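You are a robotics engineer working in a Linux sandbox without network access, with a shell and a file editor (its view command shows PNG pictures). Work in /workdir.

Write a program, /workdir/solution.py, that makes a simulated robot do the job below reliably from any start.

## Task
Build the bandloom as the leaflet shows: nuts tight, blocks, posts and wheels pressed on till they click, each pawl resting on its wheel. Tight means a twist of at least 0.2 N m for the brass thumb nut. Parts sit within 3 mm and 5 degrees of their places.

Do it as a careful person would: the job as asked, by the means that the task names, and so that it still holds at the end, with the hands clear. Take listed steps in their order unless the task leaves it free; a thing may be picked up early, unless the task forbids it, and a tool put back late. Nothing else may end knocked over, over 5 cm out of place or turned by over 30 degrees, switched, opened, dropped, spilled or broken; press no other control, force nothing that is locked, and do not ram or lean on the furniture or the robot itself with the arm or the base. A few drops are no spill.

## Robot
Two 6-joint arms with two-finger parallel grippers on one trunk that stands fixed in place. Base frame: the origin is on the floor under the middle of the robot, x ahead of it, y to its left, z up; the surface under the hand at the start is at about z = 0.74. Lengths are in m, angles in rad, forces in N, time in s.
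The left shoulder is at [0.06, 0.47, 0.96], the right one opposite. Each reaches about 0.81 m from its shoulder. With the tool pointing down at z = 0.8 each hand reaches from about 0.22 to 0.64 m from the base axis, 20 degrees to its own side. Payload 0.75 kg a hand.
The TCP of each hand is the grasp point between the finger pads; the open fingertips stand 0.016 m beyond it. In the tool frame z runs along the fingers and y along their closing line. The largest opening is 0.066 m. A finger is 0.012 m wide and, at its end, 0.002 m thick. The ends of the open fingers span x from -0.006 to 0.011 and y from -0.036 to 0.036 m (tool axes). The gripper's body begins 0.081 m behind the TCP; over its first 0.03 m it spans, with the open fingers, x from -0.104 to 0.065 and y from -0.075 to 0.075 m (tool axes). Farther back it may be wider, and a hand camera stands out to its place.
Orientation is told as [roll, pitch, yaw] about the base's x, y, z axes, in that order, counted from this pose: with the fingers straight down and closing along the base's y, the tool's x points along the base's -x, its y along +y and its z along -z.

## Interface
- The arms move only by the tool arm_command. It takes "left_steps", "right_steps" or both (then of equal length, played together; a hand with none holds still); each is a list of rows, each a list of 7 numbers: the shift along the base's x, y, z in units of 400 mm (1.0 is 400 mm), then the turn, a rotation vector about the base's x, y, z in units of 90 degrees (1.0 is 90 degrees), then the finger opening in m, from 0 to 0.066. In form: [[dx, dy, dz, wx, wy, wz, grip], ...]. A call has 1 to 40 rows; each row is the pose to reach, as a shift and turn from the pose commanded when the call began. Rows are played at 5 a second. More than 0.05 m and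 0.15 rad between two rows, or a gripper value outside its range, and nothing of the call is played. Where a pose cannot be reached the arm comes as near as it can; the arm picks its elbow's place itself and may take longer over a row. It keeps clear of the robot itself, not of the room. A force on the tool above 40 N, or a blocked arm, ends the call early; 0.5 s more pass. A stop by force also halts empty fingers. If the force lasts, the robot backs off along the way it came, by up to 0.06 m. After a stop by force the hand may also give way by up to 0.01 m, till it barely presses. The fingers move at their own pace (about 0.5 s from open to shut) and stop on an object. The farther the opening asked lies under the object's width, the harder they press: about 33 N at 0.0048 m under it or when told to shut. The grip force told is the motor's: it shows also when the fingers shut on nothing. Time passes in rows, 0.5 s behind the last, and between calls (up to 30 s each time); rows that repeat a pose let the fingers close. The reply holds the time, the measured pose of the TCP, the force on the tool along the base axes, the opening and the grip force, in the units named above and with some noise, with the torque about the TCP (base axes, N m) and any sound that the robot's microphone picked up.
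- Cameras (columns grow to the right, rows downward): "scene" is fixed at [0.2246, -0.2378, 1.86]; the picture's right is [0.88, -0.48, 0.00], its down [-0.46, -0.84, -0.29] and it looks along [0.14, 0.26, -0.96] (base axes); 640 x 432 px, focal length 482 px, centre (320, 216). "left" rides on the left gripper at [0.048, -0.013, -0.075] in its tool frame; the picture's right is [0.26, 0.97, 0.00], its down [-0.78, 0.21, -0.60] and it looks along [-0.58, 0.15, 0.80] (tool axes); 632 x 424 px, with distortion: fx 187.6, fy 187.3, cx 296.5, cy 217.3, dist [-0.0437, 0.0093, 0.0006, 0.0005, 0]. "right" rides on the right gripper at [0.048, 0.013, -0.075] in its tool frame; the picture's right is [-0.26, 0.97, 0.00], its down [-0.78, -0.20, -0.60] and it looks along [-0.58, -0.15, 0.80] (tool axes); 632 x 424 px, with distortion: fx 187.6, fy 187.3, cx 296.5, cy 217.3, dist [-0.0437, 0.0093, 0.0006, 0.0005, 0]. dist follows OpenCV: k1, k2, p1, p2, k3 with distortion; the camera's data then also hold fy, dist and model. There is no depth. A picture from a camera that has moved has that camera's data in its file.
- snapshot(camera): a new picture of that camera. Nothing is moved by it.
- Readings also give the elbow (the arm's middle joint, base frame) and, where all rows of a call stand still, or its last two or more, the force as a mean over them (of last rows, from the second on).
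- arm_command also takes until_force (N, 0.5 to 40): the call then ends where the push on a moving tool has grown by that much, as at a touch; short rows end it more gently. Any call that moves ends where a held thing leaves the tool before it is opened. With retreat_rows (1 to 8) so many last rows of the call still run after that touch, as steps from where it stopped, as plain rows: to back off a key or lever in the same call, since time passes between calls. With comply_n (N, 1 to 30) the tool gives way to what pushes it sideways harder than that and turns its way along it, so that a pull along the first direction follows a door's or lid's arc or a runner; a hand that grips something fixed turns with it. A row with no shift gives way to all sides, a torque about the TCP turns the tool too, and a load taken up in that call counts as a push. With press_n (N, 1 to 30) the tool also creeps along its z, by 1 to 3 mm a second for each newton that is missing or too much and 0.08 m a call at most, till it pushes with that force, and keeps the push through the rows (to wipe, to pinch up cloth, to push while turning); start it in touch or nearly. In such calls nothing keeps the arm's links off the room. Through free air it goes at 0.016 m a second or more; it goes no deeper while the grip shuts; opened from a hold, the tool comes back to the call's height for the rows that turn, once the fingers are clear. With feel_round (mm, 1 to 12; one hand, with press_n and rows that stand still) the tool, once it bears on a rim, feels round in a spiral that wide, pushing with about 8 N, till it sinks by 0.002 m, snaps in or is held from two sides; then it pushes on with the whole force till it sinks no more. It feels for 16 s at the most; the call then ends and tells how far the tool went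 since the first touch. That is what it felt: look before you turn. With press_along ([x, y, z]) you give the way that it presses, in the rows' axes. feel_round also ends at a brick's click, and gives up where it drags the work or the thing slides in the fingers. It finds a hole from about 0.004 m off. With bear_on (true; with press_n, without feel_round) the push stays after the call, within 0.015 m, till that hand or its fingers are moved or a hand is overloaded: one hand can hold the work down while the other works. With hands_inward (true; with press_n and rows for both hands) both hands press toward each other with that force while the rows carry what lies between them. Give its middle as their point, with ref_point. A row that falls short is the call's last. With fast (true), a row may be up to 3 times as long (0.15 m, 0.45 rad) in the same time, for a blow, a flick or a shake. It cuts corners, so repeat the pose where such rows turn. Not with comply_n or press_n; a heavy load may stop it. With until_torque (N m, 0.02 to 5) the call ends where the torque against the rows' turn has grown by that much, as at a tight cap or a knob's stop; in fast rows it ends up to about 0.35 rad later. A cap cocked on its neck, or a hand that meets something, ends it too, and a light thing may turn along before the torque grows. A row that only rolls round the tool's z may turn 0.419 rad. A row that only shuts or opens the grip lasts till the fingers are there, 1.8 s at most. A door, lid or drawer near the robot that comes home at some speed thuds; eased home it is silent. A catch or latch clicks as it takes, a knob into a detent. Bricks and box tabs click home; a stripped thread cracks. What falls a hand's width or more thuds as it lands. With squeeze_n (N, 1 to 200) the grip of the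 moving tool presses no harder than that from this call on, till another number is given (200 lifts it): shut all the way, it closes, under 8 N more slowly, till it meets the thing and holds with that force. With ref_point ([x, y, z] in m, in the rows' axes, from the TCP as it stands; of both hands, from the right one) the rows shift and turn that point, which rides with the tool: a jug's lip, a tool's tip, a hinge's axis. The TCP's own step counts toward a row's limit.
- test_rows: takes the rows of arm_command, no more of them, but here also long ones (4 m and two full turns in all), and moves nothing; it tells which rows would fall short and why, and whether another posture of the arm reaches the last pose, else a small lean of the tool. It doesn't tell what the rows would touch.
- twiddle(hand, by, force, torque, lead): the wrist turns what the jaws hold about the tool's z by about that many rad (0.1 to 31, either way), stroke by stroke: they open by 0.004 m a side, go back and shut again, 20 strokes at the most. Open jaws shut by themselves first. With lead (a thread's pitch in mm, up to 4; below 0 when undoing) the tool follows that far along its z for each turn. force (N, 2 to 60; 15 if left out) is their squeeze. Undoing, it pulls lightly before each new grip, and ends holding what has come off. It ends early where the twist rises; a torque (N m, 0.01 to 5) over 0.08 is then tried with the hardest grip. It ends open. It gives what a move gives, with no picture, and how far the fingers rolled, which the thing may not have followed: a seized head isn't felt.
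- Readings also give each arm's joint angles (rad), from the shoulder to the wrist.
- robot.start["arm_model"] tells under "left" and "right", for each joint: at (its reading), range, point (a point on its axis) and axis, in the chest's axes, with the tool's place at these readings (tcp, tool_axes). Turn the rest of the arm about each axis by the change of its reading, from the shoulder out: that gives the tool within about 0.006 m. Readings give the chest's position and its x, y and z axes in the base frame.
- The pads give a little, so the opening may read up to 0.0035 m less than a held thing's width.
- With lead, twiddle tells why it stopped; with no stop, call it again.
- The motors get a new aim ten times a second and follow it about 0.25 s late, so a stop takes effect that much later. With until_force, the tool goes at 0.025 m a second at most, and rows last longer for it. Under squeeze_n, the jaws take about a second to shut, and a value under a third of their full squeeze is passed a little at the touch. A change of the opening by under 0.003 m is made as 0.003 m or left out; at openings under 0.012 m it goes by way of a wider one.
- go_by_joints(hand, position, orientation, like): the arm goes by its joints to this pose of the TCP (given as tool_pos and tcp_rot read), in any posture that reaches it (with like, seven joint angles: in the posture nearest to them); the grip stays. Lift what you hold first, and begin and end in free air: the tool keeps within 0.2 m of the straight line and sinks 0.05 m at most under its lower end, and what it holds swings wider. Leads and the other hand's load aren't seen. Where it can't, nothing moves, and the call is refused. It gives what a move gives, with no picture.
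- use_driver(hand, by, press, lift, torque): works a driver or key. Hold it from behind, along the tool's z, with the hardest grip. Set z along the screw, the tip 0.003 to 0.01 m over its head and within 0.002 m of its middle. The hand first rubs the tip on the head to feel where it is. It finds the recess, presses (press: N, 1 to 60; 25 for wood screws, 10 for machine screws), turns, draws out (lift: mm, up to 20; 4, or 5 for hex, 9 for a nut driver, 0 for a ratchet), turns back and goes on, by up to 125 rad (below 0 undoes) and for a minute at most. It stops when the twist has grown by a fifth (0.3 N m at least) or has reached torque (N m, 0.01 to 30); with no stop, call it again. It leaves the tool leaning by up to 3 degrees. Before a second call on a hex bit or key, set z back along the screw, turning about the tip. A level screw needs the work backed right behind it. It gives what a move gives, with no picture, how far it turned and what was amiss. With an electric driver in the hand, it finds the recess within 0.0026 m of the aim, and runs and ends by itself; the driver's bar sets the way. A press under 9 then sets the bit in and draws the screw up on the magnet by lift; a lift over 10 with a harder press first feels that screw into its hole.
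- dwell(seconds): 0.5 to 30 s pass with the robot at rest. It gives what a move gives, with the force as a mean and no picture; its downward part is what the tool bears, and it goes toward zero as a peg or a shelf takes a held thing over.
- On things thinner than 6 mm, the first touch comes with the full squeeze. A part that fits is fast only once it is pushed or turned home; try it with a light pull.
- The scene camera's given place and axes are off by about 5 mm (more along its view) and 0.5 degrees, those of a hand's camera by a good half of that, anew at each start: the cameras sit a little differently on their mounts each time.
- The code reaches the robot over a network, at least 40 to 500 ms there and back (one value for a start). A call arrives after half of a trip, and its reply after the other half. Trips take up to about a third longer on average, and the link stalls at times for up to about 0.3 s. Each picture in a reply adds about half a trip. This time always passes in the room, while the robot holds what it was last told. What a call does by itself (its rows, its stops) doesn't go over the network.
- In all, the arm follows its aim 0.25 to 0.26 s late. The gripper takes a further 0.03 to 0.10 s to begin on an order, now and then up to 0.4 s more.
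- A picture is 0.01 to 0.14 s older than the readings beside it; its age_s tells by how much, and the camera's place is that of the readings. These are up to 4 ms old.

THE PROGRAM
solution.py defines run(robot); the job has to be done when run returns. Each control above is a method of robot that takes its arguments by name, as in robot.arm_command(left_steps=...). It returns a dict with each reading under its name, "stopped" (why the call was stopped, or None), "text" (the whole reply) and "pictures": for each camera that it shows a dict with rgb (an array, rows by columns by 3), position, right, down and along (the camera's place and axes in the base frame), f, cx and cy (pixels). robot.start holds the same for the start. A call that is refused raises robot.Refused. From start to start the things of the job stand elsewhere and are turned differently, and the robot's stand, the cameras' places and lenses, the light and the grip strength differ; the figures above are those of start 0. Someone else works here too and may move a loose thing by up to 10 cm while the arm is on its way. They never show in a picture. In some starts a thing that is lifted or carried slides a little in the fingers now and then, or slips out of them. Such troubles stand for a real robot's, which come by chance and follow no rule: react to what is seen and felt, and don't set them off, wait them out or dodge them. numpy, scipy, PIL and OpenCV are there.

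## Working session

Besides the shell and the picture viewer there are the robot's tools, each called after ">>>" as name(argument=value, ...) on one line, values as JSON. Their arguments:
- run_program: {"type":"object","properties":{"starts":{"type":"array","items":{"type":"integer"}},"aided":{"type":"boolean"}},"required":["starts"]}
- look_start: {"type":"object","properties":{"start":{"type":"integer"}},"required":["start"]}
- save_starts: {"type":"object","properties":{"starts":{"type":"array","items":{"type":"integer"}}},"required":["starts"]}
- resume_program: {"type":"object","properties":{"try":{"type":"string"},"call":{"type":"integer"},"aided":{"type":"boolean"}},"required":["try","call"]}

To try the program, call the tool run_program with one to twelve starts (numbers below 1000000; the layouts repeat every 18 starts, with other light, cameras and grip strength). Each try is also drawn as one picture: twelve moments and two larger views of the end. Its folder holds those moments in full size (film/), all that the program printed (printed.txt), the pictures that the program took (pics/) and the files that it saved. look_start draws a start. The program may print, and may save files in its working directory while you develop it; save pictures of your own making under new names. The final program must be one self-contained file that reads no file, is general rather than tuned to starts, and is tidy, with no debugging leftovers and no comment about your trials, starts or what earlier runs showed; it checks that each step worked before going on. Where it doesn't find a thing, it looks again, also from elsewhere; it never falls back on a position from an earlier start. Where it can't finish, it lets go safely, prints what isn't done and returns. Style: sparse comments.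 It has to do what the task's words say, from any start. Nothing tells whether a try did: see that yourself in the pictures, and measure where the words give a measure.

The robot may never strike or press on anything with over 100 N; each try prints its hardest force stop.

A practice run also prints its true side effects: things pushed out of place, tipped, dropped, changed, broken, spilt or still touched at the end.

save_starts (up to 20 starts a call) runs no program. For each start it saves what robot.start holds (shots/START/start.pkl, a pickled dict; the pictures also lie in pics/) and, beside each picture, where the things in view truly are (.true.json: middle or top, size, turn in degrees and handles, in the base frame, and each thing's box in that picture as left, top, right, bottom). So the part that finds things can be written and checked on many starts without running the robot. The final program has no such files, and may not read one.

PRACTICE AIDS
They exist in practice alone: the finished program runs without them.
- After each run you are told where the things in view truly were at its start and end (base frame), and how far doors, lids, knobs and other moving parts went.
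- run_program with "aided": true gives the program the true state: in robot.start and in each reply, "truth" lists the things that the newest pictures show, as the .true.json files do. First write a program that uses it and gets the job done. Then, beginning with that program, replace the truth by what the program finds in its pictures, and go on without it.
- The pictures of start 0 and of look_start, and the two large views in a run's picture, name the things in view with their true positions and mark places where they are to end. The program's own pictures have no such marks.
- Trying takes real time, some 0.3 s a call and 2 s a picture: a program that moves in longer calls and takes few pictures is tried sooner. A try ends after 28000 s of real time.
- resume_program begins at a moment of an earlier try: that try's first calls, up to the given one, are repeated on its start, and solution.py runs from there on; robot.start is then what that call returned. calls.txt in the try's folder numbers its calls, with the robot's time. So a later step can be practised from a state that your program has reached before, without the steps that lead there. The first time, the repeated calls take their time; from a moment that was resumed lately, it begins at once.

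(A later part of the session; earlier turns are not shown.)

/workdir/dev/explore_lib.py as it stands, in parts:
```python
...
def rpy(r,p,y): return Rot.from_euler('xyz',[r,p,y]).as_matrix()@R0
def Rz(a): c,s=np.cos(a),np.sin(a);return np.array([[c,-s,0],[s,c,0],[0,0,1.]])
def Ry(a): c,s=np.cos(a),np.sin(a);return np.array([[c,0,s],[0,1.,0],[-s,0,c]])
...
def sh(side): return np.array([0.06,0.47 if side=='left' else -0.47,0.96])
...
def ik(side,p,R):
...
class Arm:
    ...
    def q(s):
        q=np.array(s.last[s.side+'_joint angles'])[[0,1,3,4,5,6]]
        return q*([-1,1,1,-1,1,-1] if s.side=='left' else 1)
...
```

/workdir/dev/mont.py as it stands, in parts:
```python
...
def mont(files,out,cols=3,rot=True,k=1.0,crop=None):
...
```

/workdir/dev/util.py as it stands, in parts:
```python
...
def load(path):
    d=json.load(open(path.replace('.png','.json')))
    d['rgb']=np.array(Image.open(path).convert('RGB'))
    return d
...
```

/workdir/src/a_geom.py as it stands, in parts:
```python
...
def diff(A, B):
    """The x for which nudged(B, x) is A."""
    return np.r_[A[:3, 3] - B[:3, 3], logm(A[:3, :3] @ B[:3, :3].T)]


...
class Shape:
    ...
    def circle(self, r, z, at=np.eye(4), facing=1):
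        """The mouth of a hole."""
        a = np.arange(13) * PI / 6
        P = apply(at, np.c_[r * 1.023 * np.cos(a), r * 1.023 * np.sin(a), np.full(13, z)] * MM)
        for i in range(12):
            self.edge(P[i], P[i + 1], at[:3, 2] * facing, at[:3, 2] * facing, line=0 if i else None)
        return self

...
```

>>> run_program(starts=[0,1,2,3,4,5])

```text
start 0: the program ran to its end; ended at 221 s after 224 calls; force stops 0; side effects: none; picture: runs/007_start0/film.png
truly, at the start (base frame, m): band loom base middle [0.53, 0.092, 0.779], turned -90.0 degrees; eared loom side middle [0.431, 0.501, 0.793], turned 174.0 degrees; plain loom side middle [0.495, 0.367, 0.786], turned 180.0 degrees; notched brace middle [0.559, -0.226, 0.76], turned 0.0 degrees; round warp beam middle [0.558, -0.109, 0.771], turned -90.0 degrees; notched brace middle [0.593, -0.264, 0.76], turned -4.0 degrees; round warp beam middle [0.558, -0.171, 0.771], turned -90.0 degrees; orange pawl middle [0.357, -0.269, 0.755], turned 180.0 degrees; orange pawl middle [0.394, -0.363, 0.752], turned -107.0 degrees; white rigid heddle middle [0.555, 0.289, 0.794], turned -90.0 degrees; yellow weft bobbin middle [0.444, -0.389, 0.755], turned 178.0 degrees; brass thumb nut middle [0.359, 0.233, 0.756], turned 171.0 degrees; brass thumb nut middle [0.311, 0.344, 0.749], turned 175.0 degrees; black ratchet wheel middle [0.313, 0.107, 0.762], turned 105.0 degrees; black ratchet wheel middle [0.334, -0.192, 0.763], turned -144.0 degrees; bearing block middle [0.38, -0.073, 0.756], turned 170.0 degrees
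truly, at the end (base frame, m): band loom base middle [0.53, 0.092, 0.779], turned -90.0 degrees; eared loom side middle [0.431, 0.501, 0.793], turned 174.0 degrees; plain loom side middle [0.495, 0.367, 0.786], turned 180.0 degrees; notched brace middle [0.559, -0.226, 0.76], turned 0.0 degrees; round warp beam middle [0.558, -0.109, 0.771], turned -90.0 degrees; notched brace middle [0.593, -0.264, 0.76], turned -4.0 degrees; round warp beam middle [0.558, -0.171, 0.771], turned -90.0 degrees; orange pawl middle [0.357, -0.269, 0.755], turned 180.0 degrees; orange pawl middle [0.394, -0.363, 0.752], turned -107.0 degrees; white rigid heddle middle [0.555, 0.289, 0.794], turned -90.0 degrees; yellow weft bobbin middle [0.444, -0.389, 0.755], turned 178.0 degrees; brass thumb nut middle [0.359, 0.233, 0.756], turned 171.0 degrees; brass thumb nut middle [0.311, 0.344, 0.749], turned 175.0 degrees; black ratchet wheel middle [0.313, 0.107, 0.762], turned 105.0 degrees; black ratchet wheel middle [0.334, -0.192, 0.763], turned -144.0 degrees; bearing block middle [0.38, -0.073, 0.756], turned 170.0 degrees
85, 0.005]
right_elbow: [-0.0471, -0.4708, 1.247]
chest position: [-0.0002, -0.0, 0.9601]
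chest axes: [[1.0, 0.0, 0.0], [0.0, 1.0, 0.0], [0.0, 0.0, 1.0]]
dwell 2.595139980316162
clock: 73.2
left_tool_pos: [0.543, 0.1504, 0.9367]
left_tcp_rot: [0.0, -0.661, -0.602]
left_contact_force: [-4.8, 3.0, 0.2]
left_ft_torque: [0.06, 0.02, -0.01]
left_finger_gap: 0.0661
left_grasp_force: 0.1
left_joint angles: [0.579, 0.428, 0.0, 1.532, 0.028, 0.52, -0.044]
left_elbow: [0.2099, 0.372, 1.2081]
right_tool_pos: [0.2491, -0.4701, 1.0465]
right_tcp_rot: [0.0, 0.014, -0.002]
right_contact_force: [-0.6, 0.3, 0.4]
right_ft_torque: [-0.01, -0.02, -0.01]
right_finger_gap: 0.0661
right_grasp_force: 0.0
right_joint angles: [0.0, -0.559, 0.0, 2.129, 0.0, 1.587, 0.002]
right_elbow: [-0.048, -0.47, 1.246]
chest position: [-0.0002, -0.0, 0.9601]
chest axes: [[1.0, 0.0, 0.0], [0.0, 1.0, 0.0], [0.0, 0.0, 1.0]]
dwell 3.6266326904296875
clock: 144.2
left_tool_pos: [0.331, 0.3308, 0.9229]
left_tcp_rot: [0.318, -0.291, 0.599]
left_contact_force: [3.5, -3.1, -0.4]
left_ft_torque: [-0.07, -0.01, -0.04]
left_finger_gap: 0.0661
left_grasp_force: 0.0
left_joint angles: [0.703, 0.077, 0.0, 2.018, -0.365, 1.311, 1.491]
left_elbow: [0.123, 0.417, 1.2549]
right_tool_pos: [0.2485, -0.47, 1.0465]
right_tcp_rot: [0.0, 0.014, -0.002]
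right_contact_force: [-0.7, -0.2, 0.0]
right_ft_torque: [-0.02, -0.01, -0.01]
right_finger_gap: 0.0661
right_grasp_force: 0.0
right_joint angles: [0.0, -0.559, 0.0, 2.129, 0.0, 1.587, 0.0]
right_elbow: [-0.049, -0.47, 1.2459]
chest position: [-0.0002, -0.0, 0.9601]
chest axes: [[1.0, 0.0, 0.0], [0.0, 1.0, 0.0], [0.0, 0.0, 1.0]]
dwell 3.2816898822784424
clock: 201.9
left_tool_pos: [0.3202, 0.3448, 0.9211]
left_tcp_rot: [0.387, -0.271, 0.578]
left_contact_force: [-1.0, 2.0, 0.0]
left_ft_torque: [-0.07, -0.02, -0.06]
left_finger_gap: 0.0661
left_grasp_force: 0.0
left_joint angles: [0.693, 0.073, 0.0, 2.044, -0.365, 1.353, 1.463]
left_elbow: [0.1229, 0.4179, 1.2552]
right_tool_pos: [0.2485, -0.47, 1.0465]
right_tcp_rot: [0.0, 0.014, -0.002]
right_contact_force: [0.8, 0.2, 0.4]
right_ft_torque: [-0.02, 0.04, 0.04]
right_finger_gap: 0.0661
right_grasp_force: 0.1
right_joint angles: [0.0, -0.559, 0.0, 2.129, 0.0, 1.587, 0.0]
right_elbow: [-0.049, -0.47, 1.2459]
left joints allow a turn about the tool's z of: [4.363, -1.571]
chest position: [-0.0002, -0.0, 0.9601]
chest axes: [[1.0, 0.0, 0.0], [0.0, 1.0, 0.0], [0.0, 0.0, 1.0]]
long call 2.5607237815856934
wall 1798349695.6649277

start 1: the program ran to its end; ended at 237 s after 224 calls; force stops 0; side effects: none; picture: runs/007_start1/film.png
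truly, at the start (base frame, m): band loom base middle [0.525, 0.2, 0.779], turned -90.0 degrees; eared loom side middle [0.478, 0.648, 0.793], turned -151.0 degrees; plain loom side middle [0.49, 0.475, 0.786], turned -180.0 degrees; notched brace middle [0.555, -0.118, 0.76], turned 0.0 degrees; round warp beam middle [0.554, -0.001, 0.771], turned -90.0 degrees; notched brace middle [0.555, -0.164, 0.76], turned 0.0 degrees; round warp beam middle [0.554, -0.063, 0.771], turned -90.0 degrees; orange pawl middle [0.353, -0.162, 0.755], turned -180.0 degrees; orange pawl middle [0.378, 0.028, 0.755], turned -95.0 degrees; white rigid heddle middle [0.55, 0.397, 0.794], turned -90.0 degrees; yellow weft bobbin middle [0.322, -0.256, 0.767], turned -6.0 degrees; brass thumb nut middle [0.384, 0.411, 0.756], turned -78.0 degrees; brass thumb nut middle [0.34, 0.251, 0.756], turned 172.0 degrees; black ratchet wheel middle [0.32, 0.062, 0.763], turned -21.0 degrees; black ratchet wheel middle [0.309, -0.096, 0.761], turned 60.0 degrees; bearing block middle [0.322, 0.169, 0.756], turned -90.0 degrees
truly, at the end (base frame, m): band loom base middle [0.525, 0.2, 0.779], turned -90.0 degrees; eared loom side middle [0.478, 0.648, 0.793], turned -151.0 degrees; plain loom side middle [0.49, 0.475, 0.786], turned -180.0 degrees; notched brace middle [0.555, -0.118, 0.76], turned 0.0 degrees; round warp beam middle [0.554, -0.001, 0.771], turned -90.0 degrees; notched brace middle [0.555, -0.164, 0.76], turned 0.0 degrees; round warp beam middle [0.554, -0.063, 0.771], turned -90.0 degrees; orange pawl middle [0.353, -0.162, 0.755], turned -180.0 degrees; orange pawl middle [0.378, 0.028, 0.755], turned -95.0 degrees; white rigid heddle middle [0.55, 0.397, 0.794], turned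 -90.0 degrees; yellow weft bobbin middle [0.322, -0.256, 0.767], turned -6.0 degrees; brass thumb nut middle [0.384, 0.411, 0.756], turned -78.0 degrees; brass thumb nut middle [0.34, 0.251, 0.756], turned 172.0 degrees; black ratchet wheel middle [0.32, 0.062, 0.763], turned -21.0 degrees; black ratchet wheel middle [0.309, -0.096, 0.761], turned 60.0 degrees; bearing block middle [0.322, 0.169, 0.756], turned -90.0 degrees
2.122, -0.002, 1.588, 0.002]
right_elbow: [-0.0479, -0.47, 1.2459]
chest position: [-0.0002, 0.0, 0.96]
chest axes: [[1.0, 0.0, 0.0], [0.0, 1.0, 0.0], [0.0, 0.0, 1.0]]
dwell 2.4612274169921875
clock: 78.5
left_tool_pos: [0.544, 0.1508, 0.9381]
left_tcp_rot: [-0.002, -0.669, -0.606]
left_contact_force: [-4.4, 2.3, 0.1]
left_ft_torque: [0.06, 0.09, 0.03]
left_finger_gap: 0.0659
left_grasp_force: 0.1
left_joint angles: [0.576, 0.426, 0.0, 1.532, 0.038, 0.515, -0.058]
left_elbow: [0.2089, 0.3731, 1.2092]
right_tool_pos: [0.2483, -0.4699, 1.0463]
right_tcp_rot: [0.0, 0.014, 0.0]
right_contact_force: [0.2, -1.2, -0.3]
right_ft_torque: [-0.02, -0.01, -0.02]
right_finger_gap: 0.0659
right_grasp_force: 0.1
right_joint angles: [0.0, -0.56, 0.0, 2.129, 0.0, 1.587, 0.0]
right_elbow: [-0.049, -0.4701, 1.2458]
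chest position: [-0.0002, 0.0, 0.96]
chest axes: [[1.0, 0.0, 0.0], [0.0, 1.0, 0.0], [0.0, 0.0, 1.0]]
dwell 3.0684776306152344
clock: 154.7
left_tool_pos: [0.3302, 0.33, 0.9234]
left_tcp_rot: [0.316, -0.292, 0.593]
left_contact_force: [4.1, -2.5, -0.4]
left_ft_torque: [-0.04, -0.02, -0.02]
left_finger_gap: 0.0659
left_grasp_force: 0.1
left_joint angles: [0.707, 0.073, 0.0, 2.018, -0.365, 1.311, 1.487]
left_elbow: [0.1219, 0.417, 1.255]
right_tool_pos: [0.2482, -0.47, 1.0464]
right_tcp_rot: [0.0, 0.012, 0.0]
right_contact_force: [0.0, 0.6, -0.5]
right_ft_torque: [0.0, 0.01, 0.0]
right_finger_gap: 0.0659
right_grasp_force: 0.1
right_joint angles: [0.0, -0.562, 0.0, 2.131, 0.0, 1.587, -0.002]
right_elbow: [-0.049, -0.4701, 1.2458]
chest position: [-0.0002, 0.0, 0.96]
chest axes: [[1.0, 0.0, 0.0], [0.0, 1.0, 0.0], [0.0, 0.0, 1.0]]
dwell 2.7397868633270264
clock: 217.2
left_tool_pos: [0.3206, 0.346, 0.9206]
left_tcp_rot: [0.398, -0.271, 0.569]
left_contact_force: [-2.5, 2.9, 0.6]
left_ft_torque: [-0.08, 0.03, -0.04]
left_finger_gap: 0.0659
left_grasp_force: 0.2
left_joint angles: [0.691, 0.079, 0.0, 2.042, -0.37, 1.356, 1.456]
left_elbow: [0.124, 0.4172, 1.2541]
right_tool_pos: [0.2482, -0.47, 1.0464]
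right_tcp_rot: [0.0, 0.012, 0.0]
right_contact_force: [-0.2, 0.4, 0.1]
right_ft_torque: [0.01, 0.01, 0.0]
right_finger_gap: 0.0659
right_grasp_force: 0.0
right_joint angles: [0.0, -0.562, 0.0, 2.131, 0.0, 1.587, -0.002]
right_elbow: [-0.049, -0.4701, 1.2458]
left joints allow a turn about the tool's z of: [4.363, -1.571]
chest position: [-0.0002, 0.0, 0.96]
chest axes: [[1.0, 0.0, 0.0], [0.0, 1.0, 0.0], [0.0, 0.0, 1.0]]
long call 2.2416329383850098
wall 1798349700.4750907

start 2: the program ran to its end; ended at 238 s after 224 calls; force stops 0; side effects: none; picture: runs/007_start2/film.png
truly, at the start (base frame, m): band loom base middle [0.576, 0.15, 0.779], turned -90.0 degrees; eared loom side middle [0.578, 0.576, 0.793], turned -163.0 degrees; plain loom side middle [0.54, 0.425, 0.786], turned 180.0 degrees; notched brace middle [0.605, -0.168, 0.76], turned 0.0 degrees; round warp beam middle [0.604, -0.051, 0.771], turned -90.0 degrees; notched brace middle [0.605, -0.214, 0.76], turned 0.0 degrees; round warp beam middle [0.604, -0.113, 0.771], turned -90.0 degrees; orange pawl middle [0.403, -0.212, 0.755], turned -180.0 degrees; orange pawl middle [0.381, -0.279, 0.755], turned 147.0 degrees; white rigid heddle middle [0.6, 0.347, 0.794], turned -90.0 degrees; yellow weft bobbin middle [0.561, -0.287, 0.776], turned 66.0 degrees; brass thumb nut middle [0.373, 0.28, 0.756], turned -4.0 degrees; brass thumb nut middle [0.355, 0.405, 0.749], turned -13.0 degrees; black ratchet wheel middle [0.381, -0.071, 0.763], turned -173.0 degrees; black ratchet wheel middle [0.48, -0.284, 0.763], turned -112.0 degrees; bearing block middle [0.366, 0.231, 0.756], turned 3.0 degrees
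truly, at the end (base frame, m): band loom base middle [0.576, 0.15, 0.779], turned -90.0 degrees; eared loom side middle [0.578, 0.576, 0.793], turned -163.0 degrees; plain loom side middle [0.54, 0.425, 0.786], turned 180.0 degrees; notched brace middle [0.605, -0.168, 0.76], turned 0.0 degrees; round warp beam middle [0.604, -0.051, 0.771], turned -90.0 degrees; notched brace middle [0.605, -0.214, 0.76], turned 0.0 degrees; round warp beam middle [0.604, -0.113, 0.771], turned -90.0 degrees; orange pawl middle [0.403, -0.212, 0.755], turned -180.0 degrees; orange pawl middle [0.381, -0.279, 0.755], turned 147.0 degrees; white rigid heddle middle [0.6, 0.347, 0.794], turned -90.0 degrees; yellow weft bobbin middle [0.561, -0.287, 0.776], turned 66.0 degrees; brass thumb nut middle [0.373, 0.28, 0.756], turned -4.0 degrees; brass thumb nut middle [0.355, 0.405, 0.749], turned -13.0 degrees; black ratchet wheel middle [0.381, -0.071, 0.763], turned -173.0 degrees; black ratchet wheel middle [0.48, -0.284, 0.763], turned -112.0 degrees; bearing block middle [0.366, 0.231, 0.756], turned 3.0 degrees
2]
right_elbow: [-0.0481, -0.4711, 1.2461]
chest position: [-0.0001, -0.0001, 0.96]
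chest axes: [[1.0, 0.0, 0.0], [0.0, 1.0, 0.0], [0.0, 0.0, 1.0]]
dwell 2.3848559856414795
clock: 79.2
left_tool_pos: [0.544, 0.1502, 0.9388]
left_tcp_rot: [0.0, -0.67, -0.604]
left_contact_force: [-2.8, 2.2, 1.3]
left_ft_torque: [0.06, 0.05, 0.01]
left_finger_gap: 0.0659
left_grasp_force: 0.1
left_joint angles: [0.578, 0.428, 0.0, 1.531, 0.031, 0.517, -0.049]
left_elbow: [0.2089, 0.372, 1.2079]
right_tool_pos: [0.2482, -0.4697, 1.0467]
right_tcp_rot: [0.0, 0.01, 0.004]
right_contact_force: [0.6, -0.3, 0.4]
right_ft_torque: [-0.03, 0.0, -0.02]
right_finger_gap: 0.0659
right_grasp_force: 0.0
right_joint angles: [0.002, -0.562, 0.0, 2.129, 0.0, 1.585, -0.003]
right_elbow: [-0.0488, -0.4699, 1.2462]
chest position: [-0.0001, -0.0001, 0.96]
chest axes: [[1.0, 0.0, 0.0], [0.0, 1.0, 0.0], [0.0, 0.0, 1.0]]
dwell 3.555314779281616
clock: 155.9
left_tool_pos: [0.3304, 0.3306, 0.9229]
left_tcp_rot: [0.314, -0.288, 0.599]
left_contact_force: [4.3, -2.9, -1.6]
left_ft_torque: [-0.08, 0.01, -0.04]
left_finger_gap: 0.0659
left_grasp_force: 0.1
left_joint angles: [0.702, 0.075, 0.0, 2.018, -0.361, 1.309, 1.485]
left_elbow: [0.1218, 0.4171, 1.2549]
right_tool_pos: [0.2482, -0.4698, 1.0468]
right_tcp_rot: [0.0, 0.01, 0.004]
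right_contact_force: [-0.2, 0.6, -0.3]
right_ft_torque: [0.02, 0.02, 0.01]
right_finger_gap: 0.0659
right_grasp_force: 0.0
right_joint angles: [0.0, -0.562, 0.0, 2.129, 0.0, 1.585, -0.003]
right_elbow: [-0.05, -0.4699, 1.246]
chest position: [-0.0001, -0.0001, 0.96]
chest axes: [[1.0, 0.0, 0.0], [0.0, 1.0, 0.0], [0.0, 0.0, 1.0]]
dwell 2.8051562309265137
clock: 218.9
left_tool_pos: [0.3205, 0.3458, 0.9211]
left_tcp_rot: [0.396, -0.269, 0.573]
left_contact_force: [-2.2, 2.2, 0.1]
left_ft_torque: [-0.1, -0.02, -0.06]
left_finger_gap: 0.0659
left_grasp_force: 0.2
left_joint angles: [0.691, 0.077, 0.0, 2.04, -0.367, 1.358, 1.456]
left_elbow: [0.124, 0.417, 1.255]
right_tool_pos: [0.2483, -0.4701, 1.0466]
right_tcp_rot: [0.0, 0.01, 0.004]
right_contact_force: [0.0, 0.4, 0.6]
right_ft_torque: [0.01, -0.04, -0.02]
right_finger_gap: 0.0659
right_grasp_force: 0.0
right_joint angles: [0.0, -0.562, 0.0, 2.129, 0.0, 1.585, -0.003]
right_elbow: [-0.05, -0.4699, 1.246]
left joints allow a turn about the tool's z of: [4.363, -1.571]
chest position: [-0.0001, -0.0001, 0.96]
chest axes: [[1.0, 0.0, 0.0], [0.0, 1.0, 0.0], [0.0, 0.0, 1.0]]
long call 2.4263510704040527
wall 1798349697.1629345

start 3: the program ran to its end; ended at 265 s after 224 calls; force stops 0; side effects: none; picture: runs/007_start3/film.png
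truly, at the start (base frame, m): band loom base middle [0.526, 0.2, 0.779], turned -90.0 degrees; eared loom side middle [0.535, 0.632, 0.793], turned 29.0 degrees; plain loom side middle [0.49, 0.475, 0.786], turned 180.0 degrees; notched brace middle [0.555, -0.118, 0.76], turned 0.0 degrees; round warp beam middle [0.554, -0.001, 0.771], turned -90.0 degrees; notched brace middle [0.554, -0.151, 0.76], turned -175.0 degrees; round warp beam middle [0.554, -0.063, 0.771], turned -90.0 degrees; orange pawl middle [0.353, -0.162, 0.755], turned -180.0 degrees; orange pawl middle [0.406, -0.255, 0.752], turned -101.0 degrees; white rigid heddle middle [0.55, 0.397, 0.794], turned -90.0 degrees; yellow weft bobbin middle [0.478, -0.216, 0.776], turned -90.0 degrees; brass thumb nut middle [0.306, 0.387, 0.75], turned -145.0 degrees; brass thumb nut middle [0.325, 0.313, 0.756], turned 100.0 degrees; black ratchet wheel middle [0.322, -0.09, 0.763], turned 69.0 degrees; black ratchet wheel middle [0.307, 0.147, 0.761], turned -121.0 degrees; bearing block middle [0.369, 0.089, 0.756], turned 0.0 degrees
truly, at the end (base frame, m): band loom base middle [0.526, 0.2, 0.779], turned -90.0 degrees; eared loom side middle [0.535, 0.632, 0.793], turned 29.0 degrees; plain loom side middle [0.49, 0.475, 0.786], turned 180.0 degrees; notched brace middle [0.555, -0.118, 0.76], turned 0.0 degrees; round warp beam middle [0.554, -0.001, 0.771], turned -90.0 degrees; notched brace middle [0.554, -0.151, 0.76], turned -175.0 degrees; round warp beam middle [0.554, -0.063, 0.771], turned -90.0 degrees; orange pawl middle [0.353, -0.162, 0.755], turned -180.0 degrees; orange pawl middle [0.406, -0.255, 0.752], turned -101.0 degrees; white rigid heddle middle [0.55, 0.397, 0.794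], turned -90.0 degrees; yellow weft bobbin middle [0.478, -0.216, 0.776], turned -90.0 degrees; brass thumb nut middle [0.306, 0.387, 0.75], turned -145.0 degrees; brass thumb nut middle [0.325, 0.313, 0.756], turned 100.0 degrees; black ratchet wheel middle [0.322, -0.09, 0.763], turned 69.0 degrees; black ratchet wheel middle [0.307, 0.147, 0.761], turned -121.0 degrees; bearing block middle [0.369, 0.089, 0.756], turned 0.0 degrees
right_elbow: [-0.0481, -0.47, 1.2461]
chest position: [0.0001, -0.0002, 0.9601]
chest axes: [[1.0, 0.0, 0.0], [0.0, 1.0, 0.0], [0.0, 0.0, 1.0]]
dwell 2.6113486289978027
clock: 88.1
left_tool_pos: [0.5448, 0.1498, 0.9388]
left_tcp_rot: [0.0, -0.674, -0.602]
left_contact_force: [-2.0, 0.9, 1.1]
left_ft_torque: [0.06, 0.02, -0.01]
left_finger_gap: 0.066
left_grasp_force: 0.0
left_joint angles: [0.578, 0.428, 0.0, 1.531, 0.033, 0.51, -0.049]
left_elbow: [0.2101, 0.3721, 1.208]
right_tool_pos: [0.2487, -0.4696, 1.0464]
right_tcp_rot: [0.001, 0.011, 0.005]
right_contact_force: [-0.3, -0.2, -0.4]
right_ft_torque: [0.02, -0.01, 0.0]
right_finger_gap: 0.066
right_grasp_force: 0.1
right_joint angles: [0.0, -0.56, 0.0, 2.129, 0.002, 1.585, -0.005]
right_elbow: [-0.049, -0.4701, 1.246]
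chest position: [0.0001, -0.0002, 0.9601]
chest axes: [[1.0, 0.0, 0.0], [0.0, 1.0, 0.0], [0.0, 0.0, 1.0]]
dwell 2.976848840713501
clock: 173.3
left_tool_pos: [0.3301, 0.3307, 0.9232]
left_tcp_rot: [0.319, -0.288, 0.595]
left_contact_force: [3.9, -2.7, 0.1]
left_ft_torque: [-0.1, -0.02, -0.03]
left_finger_gap: 0.066
left_grasp_force: 0.1
left_joint angles: [0.703, 0.075, 0.0, 2.018, -0.363, 1.312, 1.485]
left_elbow: [0.123, 0.417, 1.2551]
right_tool_pos: [0.2487, -0.4696, 1.0464]
right_tcp_rot: [0.001, 0.011, 0.005]
right_contact_force: [0.4, 1.1, -1.0]
right_ft_torque: [0.0, 0.01, 0.04]
right_finger_gap: 0.066
right_grasp_force: 0.1
right_joint angles: [0.0, -0.56, 0.0, 2.129, 0.002, 1.585, -0.005]
right_elbow: [-0.049, -0.4701, 1.246]
chest position: [0.0001, -0.0002, 0.9601]
chest axes: [[1.0, 0.0, 0.0], [0.0, 1.0, 0.0], [0.0, 0.0, 1.0]]
dwell 2.6370928287506104
clock: 244.7
left_tool_pos: [0.3203, 0.3452, 0.9213]
left_tcp_rot: [0.393, -0.269, 0.574]
left_contact_force: [-2.2, 3.9, -0.3]
left_ft_torque: [-0.08, 0.01, -0.06]
left_finger_gap: 0.066
left_grasp_force: 0.0
left_joint angles: [0.691, 0.075, 0.0, 2.04, -0.365, 1.358, 1.457]
left_elbow: [0.123, 0.418, 1.255]
right_tool_pos: [0.2487, -0.4696, 1.0465]
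right_tcp_rot: [0.001, 0.011, 0.005]
right_contact_force: [-0.1, -0.7, 0.2]
right_ft_torque: [-0.01, 0.01, 0.0]
right_finger_gap: 0.066
right_grasp_force: 0.2
right_joint angles: [0.0, -0.56, 0.0, 2.129, 0.002, 1.585, -0.005]
right_elbow: [-0.049, -0.4701, 1.246]
left joints allow a turn about the tool's z of: [4.363, -1.571]
chest position: [0.0001, -0.0002, 0.9601]
chest axes: [[1.0, 0.0, 0.0], [0.0, 1.0, 0.0], [0.0, 0.0, 1.0]]
long call 1.784256935119629
wall 1798349719.270279

start 4: the program ran to its end; ended at 247 s after 224 calls; force stops 0; side effects: none; picture: runs/007_start4/film.png
truly, at the start (base frame, m): band loom base middle [0.525, 0.15, 0.779], turned -90.0 degrees; eared loom side middle [0.535, 0.577, 0.793], turned -14.0 degrees; plain loom side middle [0.49, 0.425, 0.786], turned 180.0 degrees; notched brace middle [0.555, -0.168, 0.76], turned 0.0 degrees; round warp beam middle [0.554, -0.051, 0.771], turned -90.0 degrees; notched brace middle [0.555, -0.214, 0.76], turned 0.0 degrees; round warp beam middle [0.554, -0.113, 0.771], turned -90.0 degrees; orange pawl middle [0.353, -0.212, 0.755], turned 180.0 degrees; orange pawl middle [0.302, -0.058, 0.746], turned 84.0 degrees; white rigid heddle middle [0.55, 0.347, 0.794], turned -90.0 degrees; yellow weft bobbin middle [0.462, -0.258, 0.776], turned -54.0 degrees; brass thumb nut middle [0.329, 0.152, 0.756], turned -16.0 degrees; brass thumb nut middle [0.383, 0.243, 0.756], turned 174.0 degrees; black ratchet wheel middle [0.352, -0.062, 0.763], turned -90.0 degrees; black ratchet wheel middle [0.352, -0.264, 0.763], turned -158.0 degrees; bearing block middle [0.409, -0.306, 0.751], turned 127.0 degrees
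truly, at the end (base frame, m): band loom base middle [0.525, 0.15, 0.779], turned -90.0 degrees; eared loom side middle [0.535, 0.577, 0.793], turned -14.0 degrees; plain loom side middle [0.49, 0.425, 0.786], turned 180.0 degrees; notched brace middle [0.555, -0.168, 0.76], turned 0.0 degrees; round warp beam middle [0.554, -0.051, 0.771], turned -90.0 degrees; notched brace middle [0.555, -0.214, 0.76], turned 0.0 degrees; round warp beam middle [0.554, -0.113, 0.771], turned -90.0 degrees; orange pawl middle [0.353, -0.212, 0.755], turned 180.0 degrees; orange pawl middle [0.302, -0.058, 0.746], turned 84.0 degrees; white rigid heddle middle [0.55, 0.347, 0.794], turned -90.0 degrees; yellow weft bobbin middle [0.462, -0.258, 0.776], turned -54.0 degrees; brass thumb nut middle [0.329, 0.152, 0.756], turned -16.0 degrees; brass thumb nut middle [0.383, 0.243, 0.756], turned 174.0 degrees; black ratchet wheel middle [0.352, -0.062, 0.763], turned -90.0 degrees; black ratchet wheel middle [0.352, -0.264, 0.763], turned -158.0 degrees; bearing block middle [0.409, -0.306, 0.751], turned 127.0 degrees
2]
right_elbow: [-0.0469, -0.471, 1.246]
chest position: [0.0001, 0.0001, 0.96]
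chest axes: [[1.0, 0.0, 0.0], [0.0, 1.0, 0.0], [0.0, 0.0, 1.0]]
dwell 2.899017572402954
clock: 82.0
left_tool_pos: [0.5432, 0.1507, 0.938]
left_tcp_rot: [0.002, -0.667, -0.604]
left_contact_force: [-4.1, 2.8, -0.6]
left_ft_torque: [0.03, 0.07, 0.01]
left_finger_gap: 0.0661
left_grasp_force: 0.0
left_joint angles: [0.579, 0.426, 0.0, 1.532, 0.03, 0.518, -0.045]
left_elbow: [0.209, 0.372, 1.209]
right_tool_pos: [0.249, -0.4698, 1.0465]
right_tcp_rot: [-0.002, 0.012, 0.003]
right_contact_force: [0.1, -0.2, -0.3]
right_ft_torque: [0.06, 0.0, -0.02]
right_finger_gap: 0.0661
right_grasp_force: 0.1
right_joint angles: [0.002, -0.559, 0.0, 2.129, -0.002, 1.585, -0.002]
right_elbow: [-0.0491, -0.47, 1.246]
chest position: [0.0001, 0.0001, 0.96]
chest axes: [[1.0, 0.0, 0.0], [0.0, 1.0, 0.0], [0.0, 0.0, 1.0]]
dwell 2.8388044834136963
clock: 161.0
left_tool_pos: [0.3303, 0.3307, 0.9228]
left_tcp_rot: [0.316, -0.284, 0.595]
left_contact_force: [3.1, -3.0, -1.1]
left_ft_torque: [-0.03, 0.0, -0.02]
left_finger_gap: 0.0661
left_grasp_force: 0.0
left_joint angles: [0.702, 0.075, 0.0, 2.018, -0.36, 1.309, 1.48]
left_elbow: [0.122, 0.417, 1.255]
right_tool_pos: [0.2489, -0.4699, 1.0466]
right_tcp_rot: [-0.002, 0.012, 0.003]
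right_contact_force: [-0.2, 0.3, -0.5]
right_ft_torque: [0.0, -0.02, -0.02]
right_finger_gap: 0.0661
right_grasp_force: 0.1
right_joint angles: [0.0, -0.56, 0.0, 2.129, -0.002, 1.585, -0.003]
right_elbow: [-0.0491, -0.47, 1.246]
chest position: [0.0001, 0.0001, 0.96]
chest axes: [[1.0, 0.0, 0.0], [0.0, 1.0, 0.0], [0.0, 0.0, 1.0]]
dwell 2.7761483192443848
clock: 227.3
left_tool_pos: [0.32, 0.345, 0.9207]
left_tcp_rot: [0.4, -0.271, 0.574]
left_contact_force: [-3.1, 3.4, -0.6]
left_ft_torque: [-0.09, 0.01, -0.06]
left_finger_gap: 0.0661
left_grasp_force: 0.1
left_joint angles: [0.695, 0.08, 0.0, 2.04, -0.367, 1.361, 1.461]
left_elbow: [0.1239, 0.4169, 1.2539]
right_tool_pos: [0.2489, -0.4699, 1.0466]
right_tcp_rot: [-0.002, 0.012, 0.003]
right_contact_force: [-0.3, 0.5, -0.8]
right_ft_torque: [0.01, 0.05, -0.03]
right_finger_gap: 0.0661
right_grasp_force: 0.2
right_joint angles: [0.0, -0.56, 0.0, 2.129, -0.002, 1.585, -0.003]
right_elbow: [-0.0491, -0.47, 1.246]
left joints allow a turn about the tool's z of: [4.363, -1.571]
chest position: [0.0001, 0.0001, 0.96]
chest axes: [[1.0, 0.0, 0.0], [0.0, 1.0, 0.0], [0.0, 0.0, 1.0]]
long call 1.8733766078948975
wall 1798349716.4084358

start 5: the program ran to its end; ended at 222 s after 224 calls; force stops 0; side effects: none; picture: runs/007_start5/film.png
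truly, at the start (base frame, m): band loom base middle [0.526, 0.1, 0.779], turned -90.0 degrees; eared loom side middle [0.49, 0.489, 0.793], turned 180.0 degrees; plain loom side middle [0.49, 0.375, 0.786], turned 180.0 degrees; notched brace middle [0.555, -0.218, 0.76], turned 0.0 degrees; round warp beam middle [0.554, -0.101, 0.771], turned -90.0 degrees; notched brace middle [0.67, -0.279, 0.76], turned 5.0 degrees; round warp beam middle [0.554, -0.163, 0.771], turned -90.0 degrees; orange pawl middle [0.353, -0.262, 0.755], turned -180.0 degrees; orange pawl middle [0.428, -0.357, 0.751], turned -75.0 degrees; white rigid heddle middle [0.55, 0.297, 0.794], turned -90.0 degrees; yellow weft bobbin middle [0.348, -0.114, 0.776], turned 153.0 degrees; brass thumb nut middle [0.352, 0.129, 0.756], turned 165.0 degrees; brass thumb nut middle [0.3, 0.35, 0.747], turned -165.0 degrees; black ratchet wheel middle [0.32, 0.069, 0.763], turned -75.0 degrees; black ratchet wheel middle [0.308, -0.192, 0.761], turned 118.0 degrees; bearing block middle [0.369, -0.187, 0.756], turned 54.0 degrees
truly, at the end (base frame, m): band loom base middle [0.526, 0.1, 0.779], turned -90.0 degrees; eared loom side middle [0.49, 0.489, 0.793], turned 180.0 degrees; plain loom side middle [0.49, 0.375, 0.786], turned 180.0 degrees; notched brace middle [0.555, -0.218, 0.76], turned 0.0 degrees; round warp beam middle [0.554, -0.101, 0.771], turned -90.0 degrees; notched brace middle [0.67, -0.279, 0.76], turned 5.0 degrees; round warp beam middle [0.554, -0.163, 0.771], turned -90.0 degrees; orange pawl middle [0.353, -0.262, 0.755], turned -180.0 degrees; orange pawl middle [0.428, -0.357, 0.751], turned -75.0 degrees; white rigid heddle middle [0.55, 0.297, 0.794], turned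 -90.0 degrees; yellow weft bobbin middle [0.348, -0.114, 0.776], turned 153.0 degrees; brass thumb nut middle [0.352, 0.129, 0.756], turned 165.0 degrees; brass thumb nut middle [0.3, 0.35, 0.747], turned -165.0 degrees; black ratchet wheel middle [0.32, 0.069, 0.763], turned -75.0 degrees; black ratchet wheel middle [0.308, -0.192, 0.761], turned 118.0 degrees; bearing block middle [0.369, -0.187, 0.756], turned 54.0 degrees
_elbow: [-0.0471, -0.47, 1.246]
chest position: [0.0001, -0.0, 0.9598]
chest axes: [[1.0, 0.0, 0.0], [0.0, 1.0, 0.0], [0.0, 0.0, 1.0]]
dwell 2.5561721324920654
clock: 73.7
left_tool_pos: [0.5452, 0.1495, 0.9407]
left_tcp_rot: [-0.005, -0.677, -0.602]
left_contact_force: [-0.9, 1.5, 1.6]
left_ft_torque: [0.04, 0.09, 0.03]
left_finger_gap: 0.0659
left_grasp_force: 0.0
left_joint angles: [0.576, 0.426, 0.0, 1.529, 0.044, 0.511, -0.059]
left_elbow: [0.209, 0.373, 1.209]
right_tool_pos: [0.2486, -0.4699, 1.0463]
right_tcp_rot: [0.004, 0.012, 0.002]
right_contact_force: [0.6, -0.5, -0.2]
right_ft_torque: [0.0, -0.01, -0.03]
right_finger_gap: 0.0659
right_grasp_force: 0.1
right_joint angles: [-0.002, -0.56, 0.0, 2.129, 0.003, 1.585, -0.005]
right_elbow: [-0.049, -0.47, 1.246]
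chest position: [0.0001, -0.0, 0.9598]
chest axes: [[1.0, 0.0, 0.0], [0.0, 1.0, 0.0], [0.0, 0.0, 1.0]]
dwell 3.3128764629364014
clock: 144.7
left_tool_pos: [0.33, 0.3306, 0.9231]
left_tcp_rot: [0.319, -0.286, 0.595]
left_contact_force: [4.7, -2.8, -1.7]
left_ft_torque: [-0.04, 0.0, -0.05]
left_finger_gap: 0.0659
left_grasp_force: 0.1
left_joint angles: [0.705, 0.075, 0.0, 2.018, -0.361, 1.314, 1.485]
left_elbow: [0.1231, 0.417, 1.255]
right_tool_pos: [0.2485, -0.4696, 1.0463]
right_tcp_rot: [0.004, 0.012, 0.002]
right_contact_force: [-0.8, -0.1, -0.1]
right_ft_torque: [-0.01, -0.01, 0.02]
right_finger_gap: 0.0659
right_grasp_force: 0.1
right_joint angles: [-0.003, -0.56, 0.0, 2.129, 0.003, 1.585, -0.005]
right_elbow: [-0.049, -0.47, 1.246]
chest position: [0.0001, -0.0, 0.9598]
chest axes: [[1.0, 0.0, 0.0], [0.0, 1.0, 0.0], [0.0, 0.0, 1.0]]
dwell 3.047330141067505
clock: 202.5
left_tool_pos: [0.321, 0.3454, 0.9216]
left_tcp_rot: [0.396, -0.271, 0.572]
left_contact_force: [-2.9, 2.2, -1.0]
left_ft_torque: [-0.08, 0.02, -0.05]
left_finger_gap: 0.0659
left_grasp_force: 0.1
left_joint angles: [0.691, 0.077, 0.0, 2.039, -0.367, 1.36, 1.457]
left_elbow: [0.1229, 0.4182, 1.255]
right_tool_pos: [0.2485, -0.4697, 1.0463]
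right_tcp_rot: [0.004, 0.012, 0.002]
right_contact_force: [-0.9, -0.3, 0.1]
right_ft_torque: [-0.04, 0.04, -0.01]
right_finger_gap: 0.0659
right_grasp_force: 0.0
right_joint angles: [-0.003, -0.56, 0.0, 2.129, 0.003, 1.585, -0.005]
right_elbow: [-0.049, -0.47, 1.246]
left joints allow a turn about the tool's z of: [4.363, -1.571]
chest position: [0.0001, -0.0, 0.9598]
chest axes: [[1.0, 0.0, 0.0], [0.0, 1.0, 0.0], [0.0, 0.0, 1.0]]
long call 2.0787525177001953
wall 1798349694.9252303
```

```bash
cd /workdir && for i in 0 1 2 3 4 5; do head -2 runs/007_start$i/printed.txt; done; cat > dev/plot.py <<'E'
import numpy as np,cv2
COL=[(0,0,255),(0,160,0),(255,0,0),(0,150,200),(200,0,200),(150,150,0),(0,0,0)]
def plot(series,w=620,h=260,title='',dots=True,lines=True):
    im=np.full((h,w,3),255,np.uint8)
    S=[(np.arange(len(s)),np.array(s)) if not isinstance(s,tuple) else (np.array(s[0]),np.array(s[1])) for s in series]
    x0,x1=min(s[0].min() for s in S),max(s[0].max() for s in S);y0,y1=min(s[1].min() for s in S),max(s[1].max() for s in S)
    f=lambda x,y:(int(45+(x-x0)/(x1-x0+1e-12)*(w-55)),int(h-20-(y-y0)/(y1-y0+1e-12)*(h-35)))
    for y in np.linspace(y0,y1,5): cv2.line(im,f(x0,y),f(x1,y),(225,)*3);cv2.putText(im,'%.3g'%y,(0,f(x0,y)[1]+4),0,.38,(0,0,0))
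    for x in np.linspace(x0,x1,5): cv2.putText(im,'%.3g'%x,(f(x,y0)[0]-15,h-4),0,.38,(0,0,0))
    for k,(X,Y) in enumerate(S):
        P=[f(x,y) for x,y in zip(X,Y)]
        if lines: cv2.polylines(im,[np.array(P)],False,COL[k%7],1,cv2.LINE_AA)
        if dots:
            for p in P: cv2.circle(im,p,1,COL[k%7],-1)
    cv2.putText(im,title,(50,12),0,.45,(0,0,0));return im
E
cd dev && cat > fr.py <<'E'
from explore_lib import *
from plot import *;from mont import mont
def chain(side,q):
    A=Rz(q[0])@Ry(q[1]);B=A@Ry(q[2]);C=B@Rz(q[3]);Dd=C@Ry(q[4]);R=Dd@Rz(q[5])
    s=sh(side);e=s+A@[.06,0,.3];w=e+B[:,2]*.3;p=w+R[:,2]*.2
    ax=np.array([[0,0,1.],A[:,1],B[:,1],B[:,2],C[:,1],R[:,2]]);pt=np.array([s,s,e,w,w,w])
    return np.c_[np.cross(ax,p-pt),ax].T
def get(f,side='left'):
    L=[l for l in pickle.load(open(f,'rb')) if l[0]==side]
    qc=np.array([ik(side,l[1],l[2]) for l in L]);qm=np.array([ik(side,np.array(l[3][side+'_tool_pos']),rpy(*l[3][side+'_tcp_rot'])) for l in L])
    qj=np.array([l[3][side+'_joint angles'] for l in L])[:,[0,1,3,4,5,6]]*([-1,1,1,-1,1,-1] if side=='left' else 1)
    W=np.array([l[3][side+'_contact_force']+l[3][side+'_ft_torque'] for l in L]);tau=np.array([chain(side,q).T@w for q,w in zip(qm,W)])
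    return qc,qm,qj,tau,L
if __name__=='__main__':
    qc,qm,qj,tau,L=get('../runs/007_start0/log.pkl')
    ims=[]
    for j in range(6):
        for a in (0,74):
            s=slice(a,a+74);ims.append(plot([(qc[s,j]-qc[a,j])*1e3,(qm[s,j]-qc[a,j])*1e3,(qj[s,j]-qc[a,j])*1e3],title='joint %d cmd/ik/read'%(j+1),h=200))
        ims.append(plot([((qc-qm)[a:a+74,j]*1e3,tau[a:a+74,j]) for a in(0,74,148)],lines=False,h=200,title='tau vs cmd-q'))
    mont(ims,'../pics/m.png',3)
E
python3 fr.py
```

```text
wall 1798349621.5827656 2 /workdir/runs/007_start0 True 2
mm 0.07624530792236328
wall 1798349621.6320949 2 /workdir/runs/007_start1 True 2
mm 0.07677984237670898
wall 1798349618.911467 2 /workdir/runs/007_start2 True 2
mm 0.07184243202209473
wall 1798349636.5366368 2 /workdir/runs/007_start3 True 2
mm 0.07932305335998535
wall 1798349635.23994 2 /workdir/runs/007_start4 True 2
mm 0.07847428321838379
wall 1798349621.3749156 2 /workdir/runs/007_start5 True 2
mm 0.09304666519165039
```

View /workdir/pics/m.png

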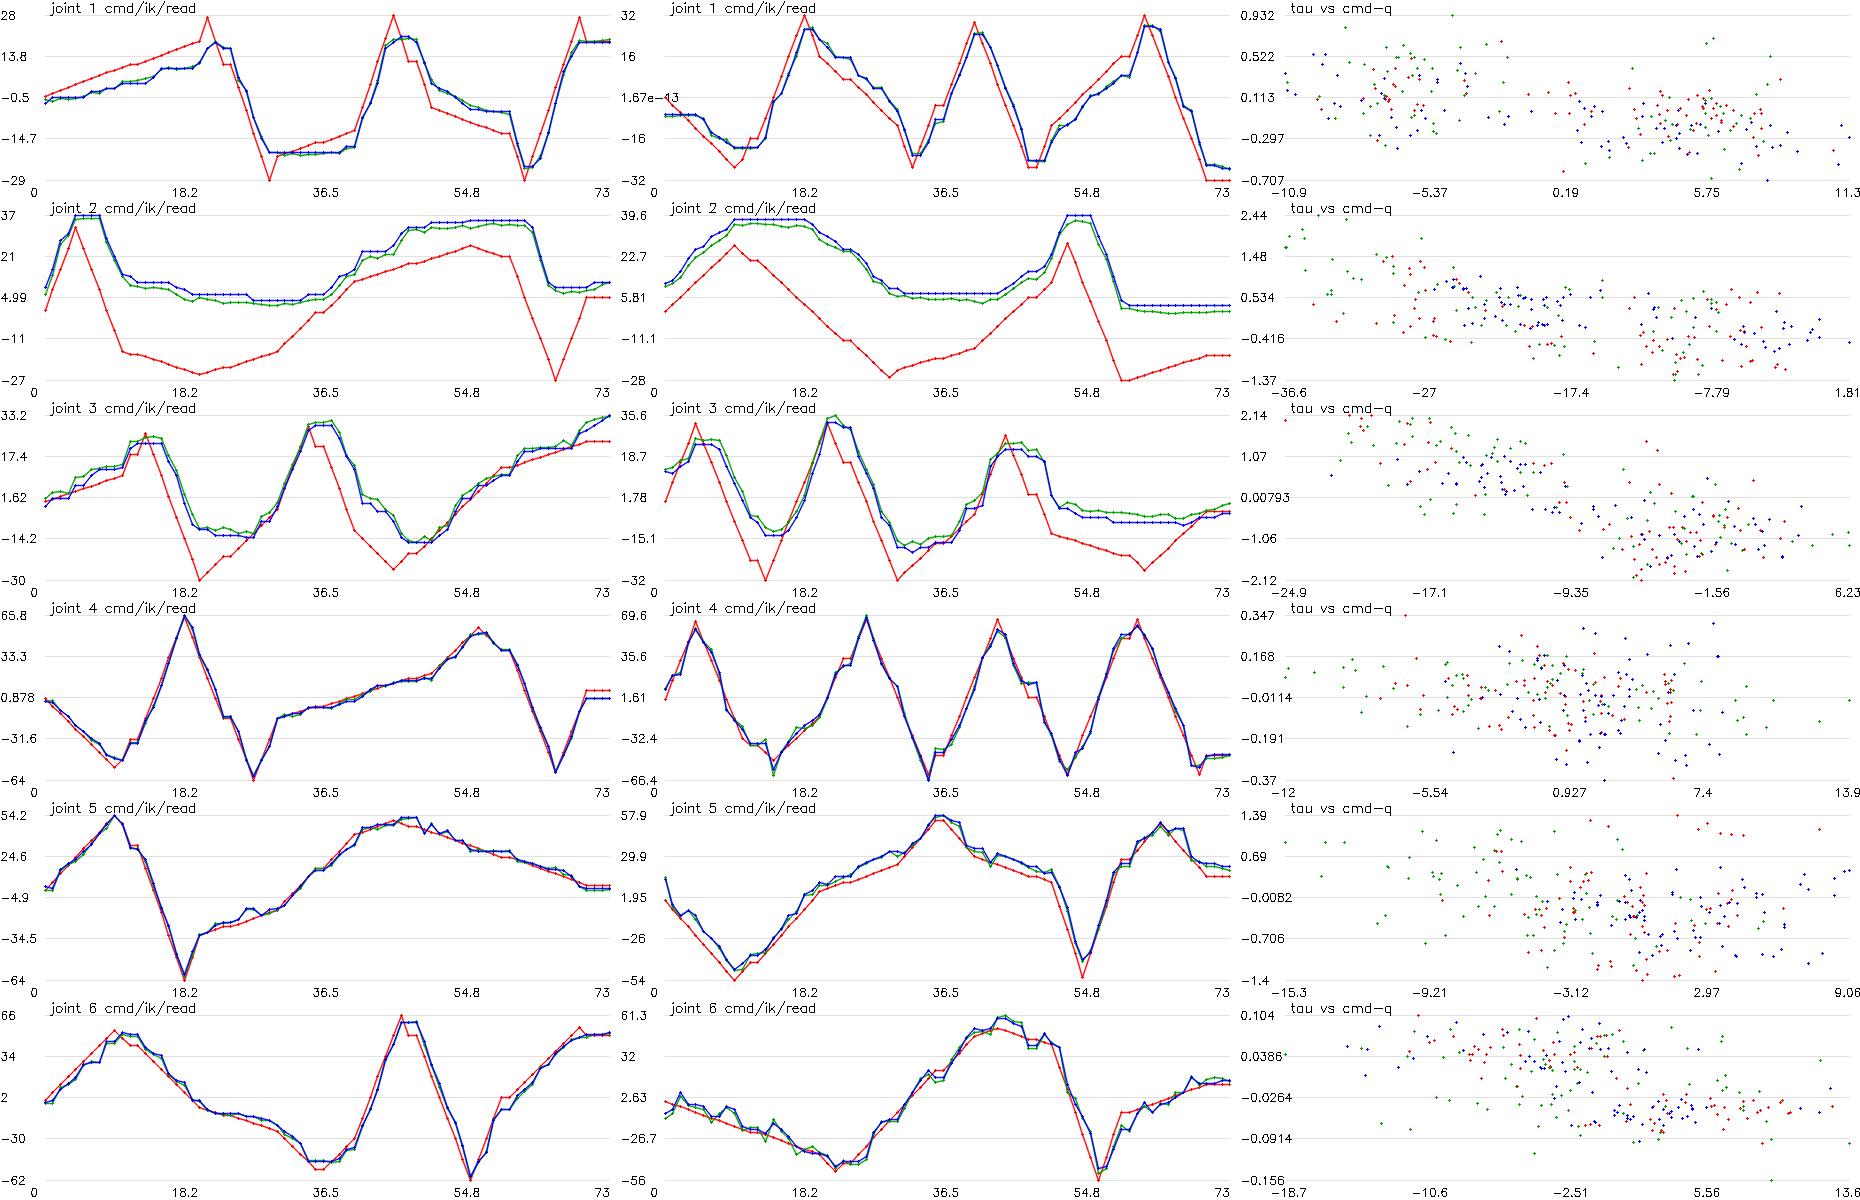

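```bash
cd /workdir/dev && cat > t.py <<'E'
from fr import *
D=[get('../runs/007_start%d/log.pkl'%i) for i in range(6)]
ims=[]
for j in range(6):
    for a in (0,74,148):
        s=slice(a,a+74);ims.append(plot([(qm[s,j]-qc[s,j])*1e3 for qc,qm,qj,tau,L in D],title='joint %d q-cmd'%(j+1),h=200,dots=False))
mont(ims,'../pics/m.png',3)
qc,qm,qj,tau,L=D[0]
print(np.unique(np.round(np.diff(np.unique(qj[:,1]))*1e3,1)))
print(L[5][3]['text'][:300]);print({k:v for k,v in L[5][3].items() if k!='text'})
E
python3 t.py
```

```text
[  1.   2.   3.   5.  16. 284.]
clock: 7.4
left_tool_pos: [0.4094, 0.2017, 0.9117]
left_tcp_rot: [-0.023, 0.072, -0.62]
left_contact_force: [1.3, -1.7, 0.6]
left_ft_torque: [-0.02, -0.1, 0.03]
left_finger_gap: 0.0661
left_grasp_force: 0.0
left_joint angles: [0.644, 0.403, 0.0, 1.511, 0.026, 1.299, 0.016]
left_elbow: [0.198, 0.366,
{'stopped': None, 'clock': 7.4, 'left_tool_pos': [0.4094, 0.2017, 0.9117], 'left_tcp_rot': [-0.023, 0.072, -0.62], 'left_contact_force': [1.3, -1.7, 0.6], 'left_ft_torque': [-0.02, -0.1, 0.03], 'left_finger_gap': 0.0661, 'left_grasp_force': 0.0, 'left_joint angles': [0.644, 0.403, 0.0, 1.511, 0.026, 1.299, 0.016], 'left_elbow': [0.198, 0.366, 1.212], 'right_tool_pos': [0.2499, -0.4691, 1.0466], 'right_tcp_rot': [0.0, 0.014, -0.002], 'right_contact_force': [2.0, -0.2, 1.3], 'right_ft_torque': [0.02, -0.01, -0.07], 'right_finger_gap': 0.0661, 'right_grasp_force': 0.0, 'right_joint angles': [0.005, -0.553, 0.0, 2.124, 0.0, 1.587, 0.005], 'right_elbow': [-0.0471, -0.4708, 1.247], "left joints allow a turn about the tool's z of": [2.967, -2.967], 'chest position': [-0.0002, -0.0, 0.9601], 'chest axes': [[1.0, 0.0, 0.0], [0.0, 1.0, 0.0], [0.0, 0.0, 1.0]]}
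```

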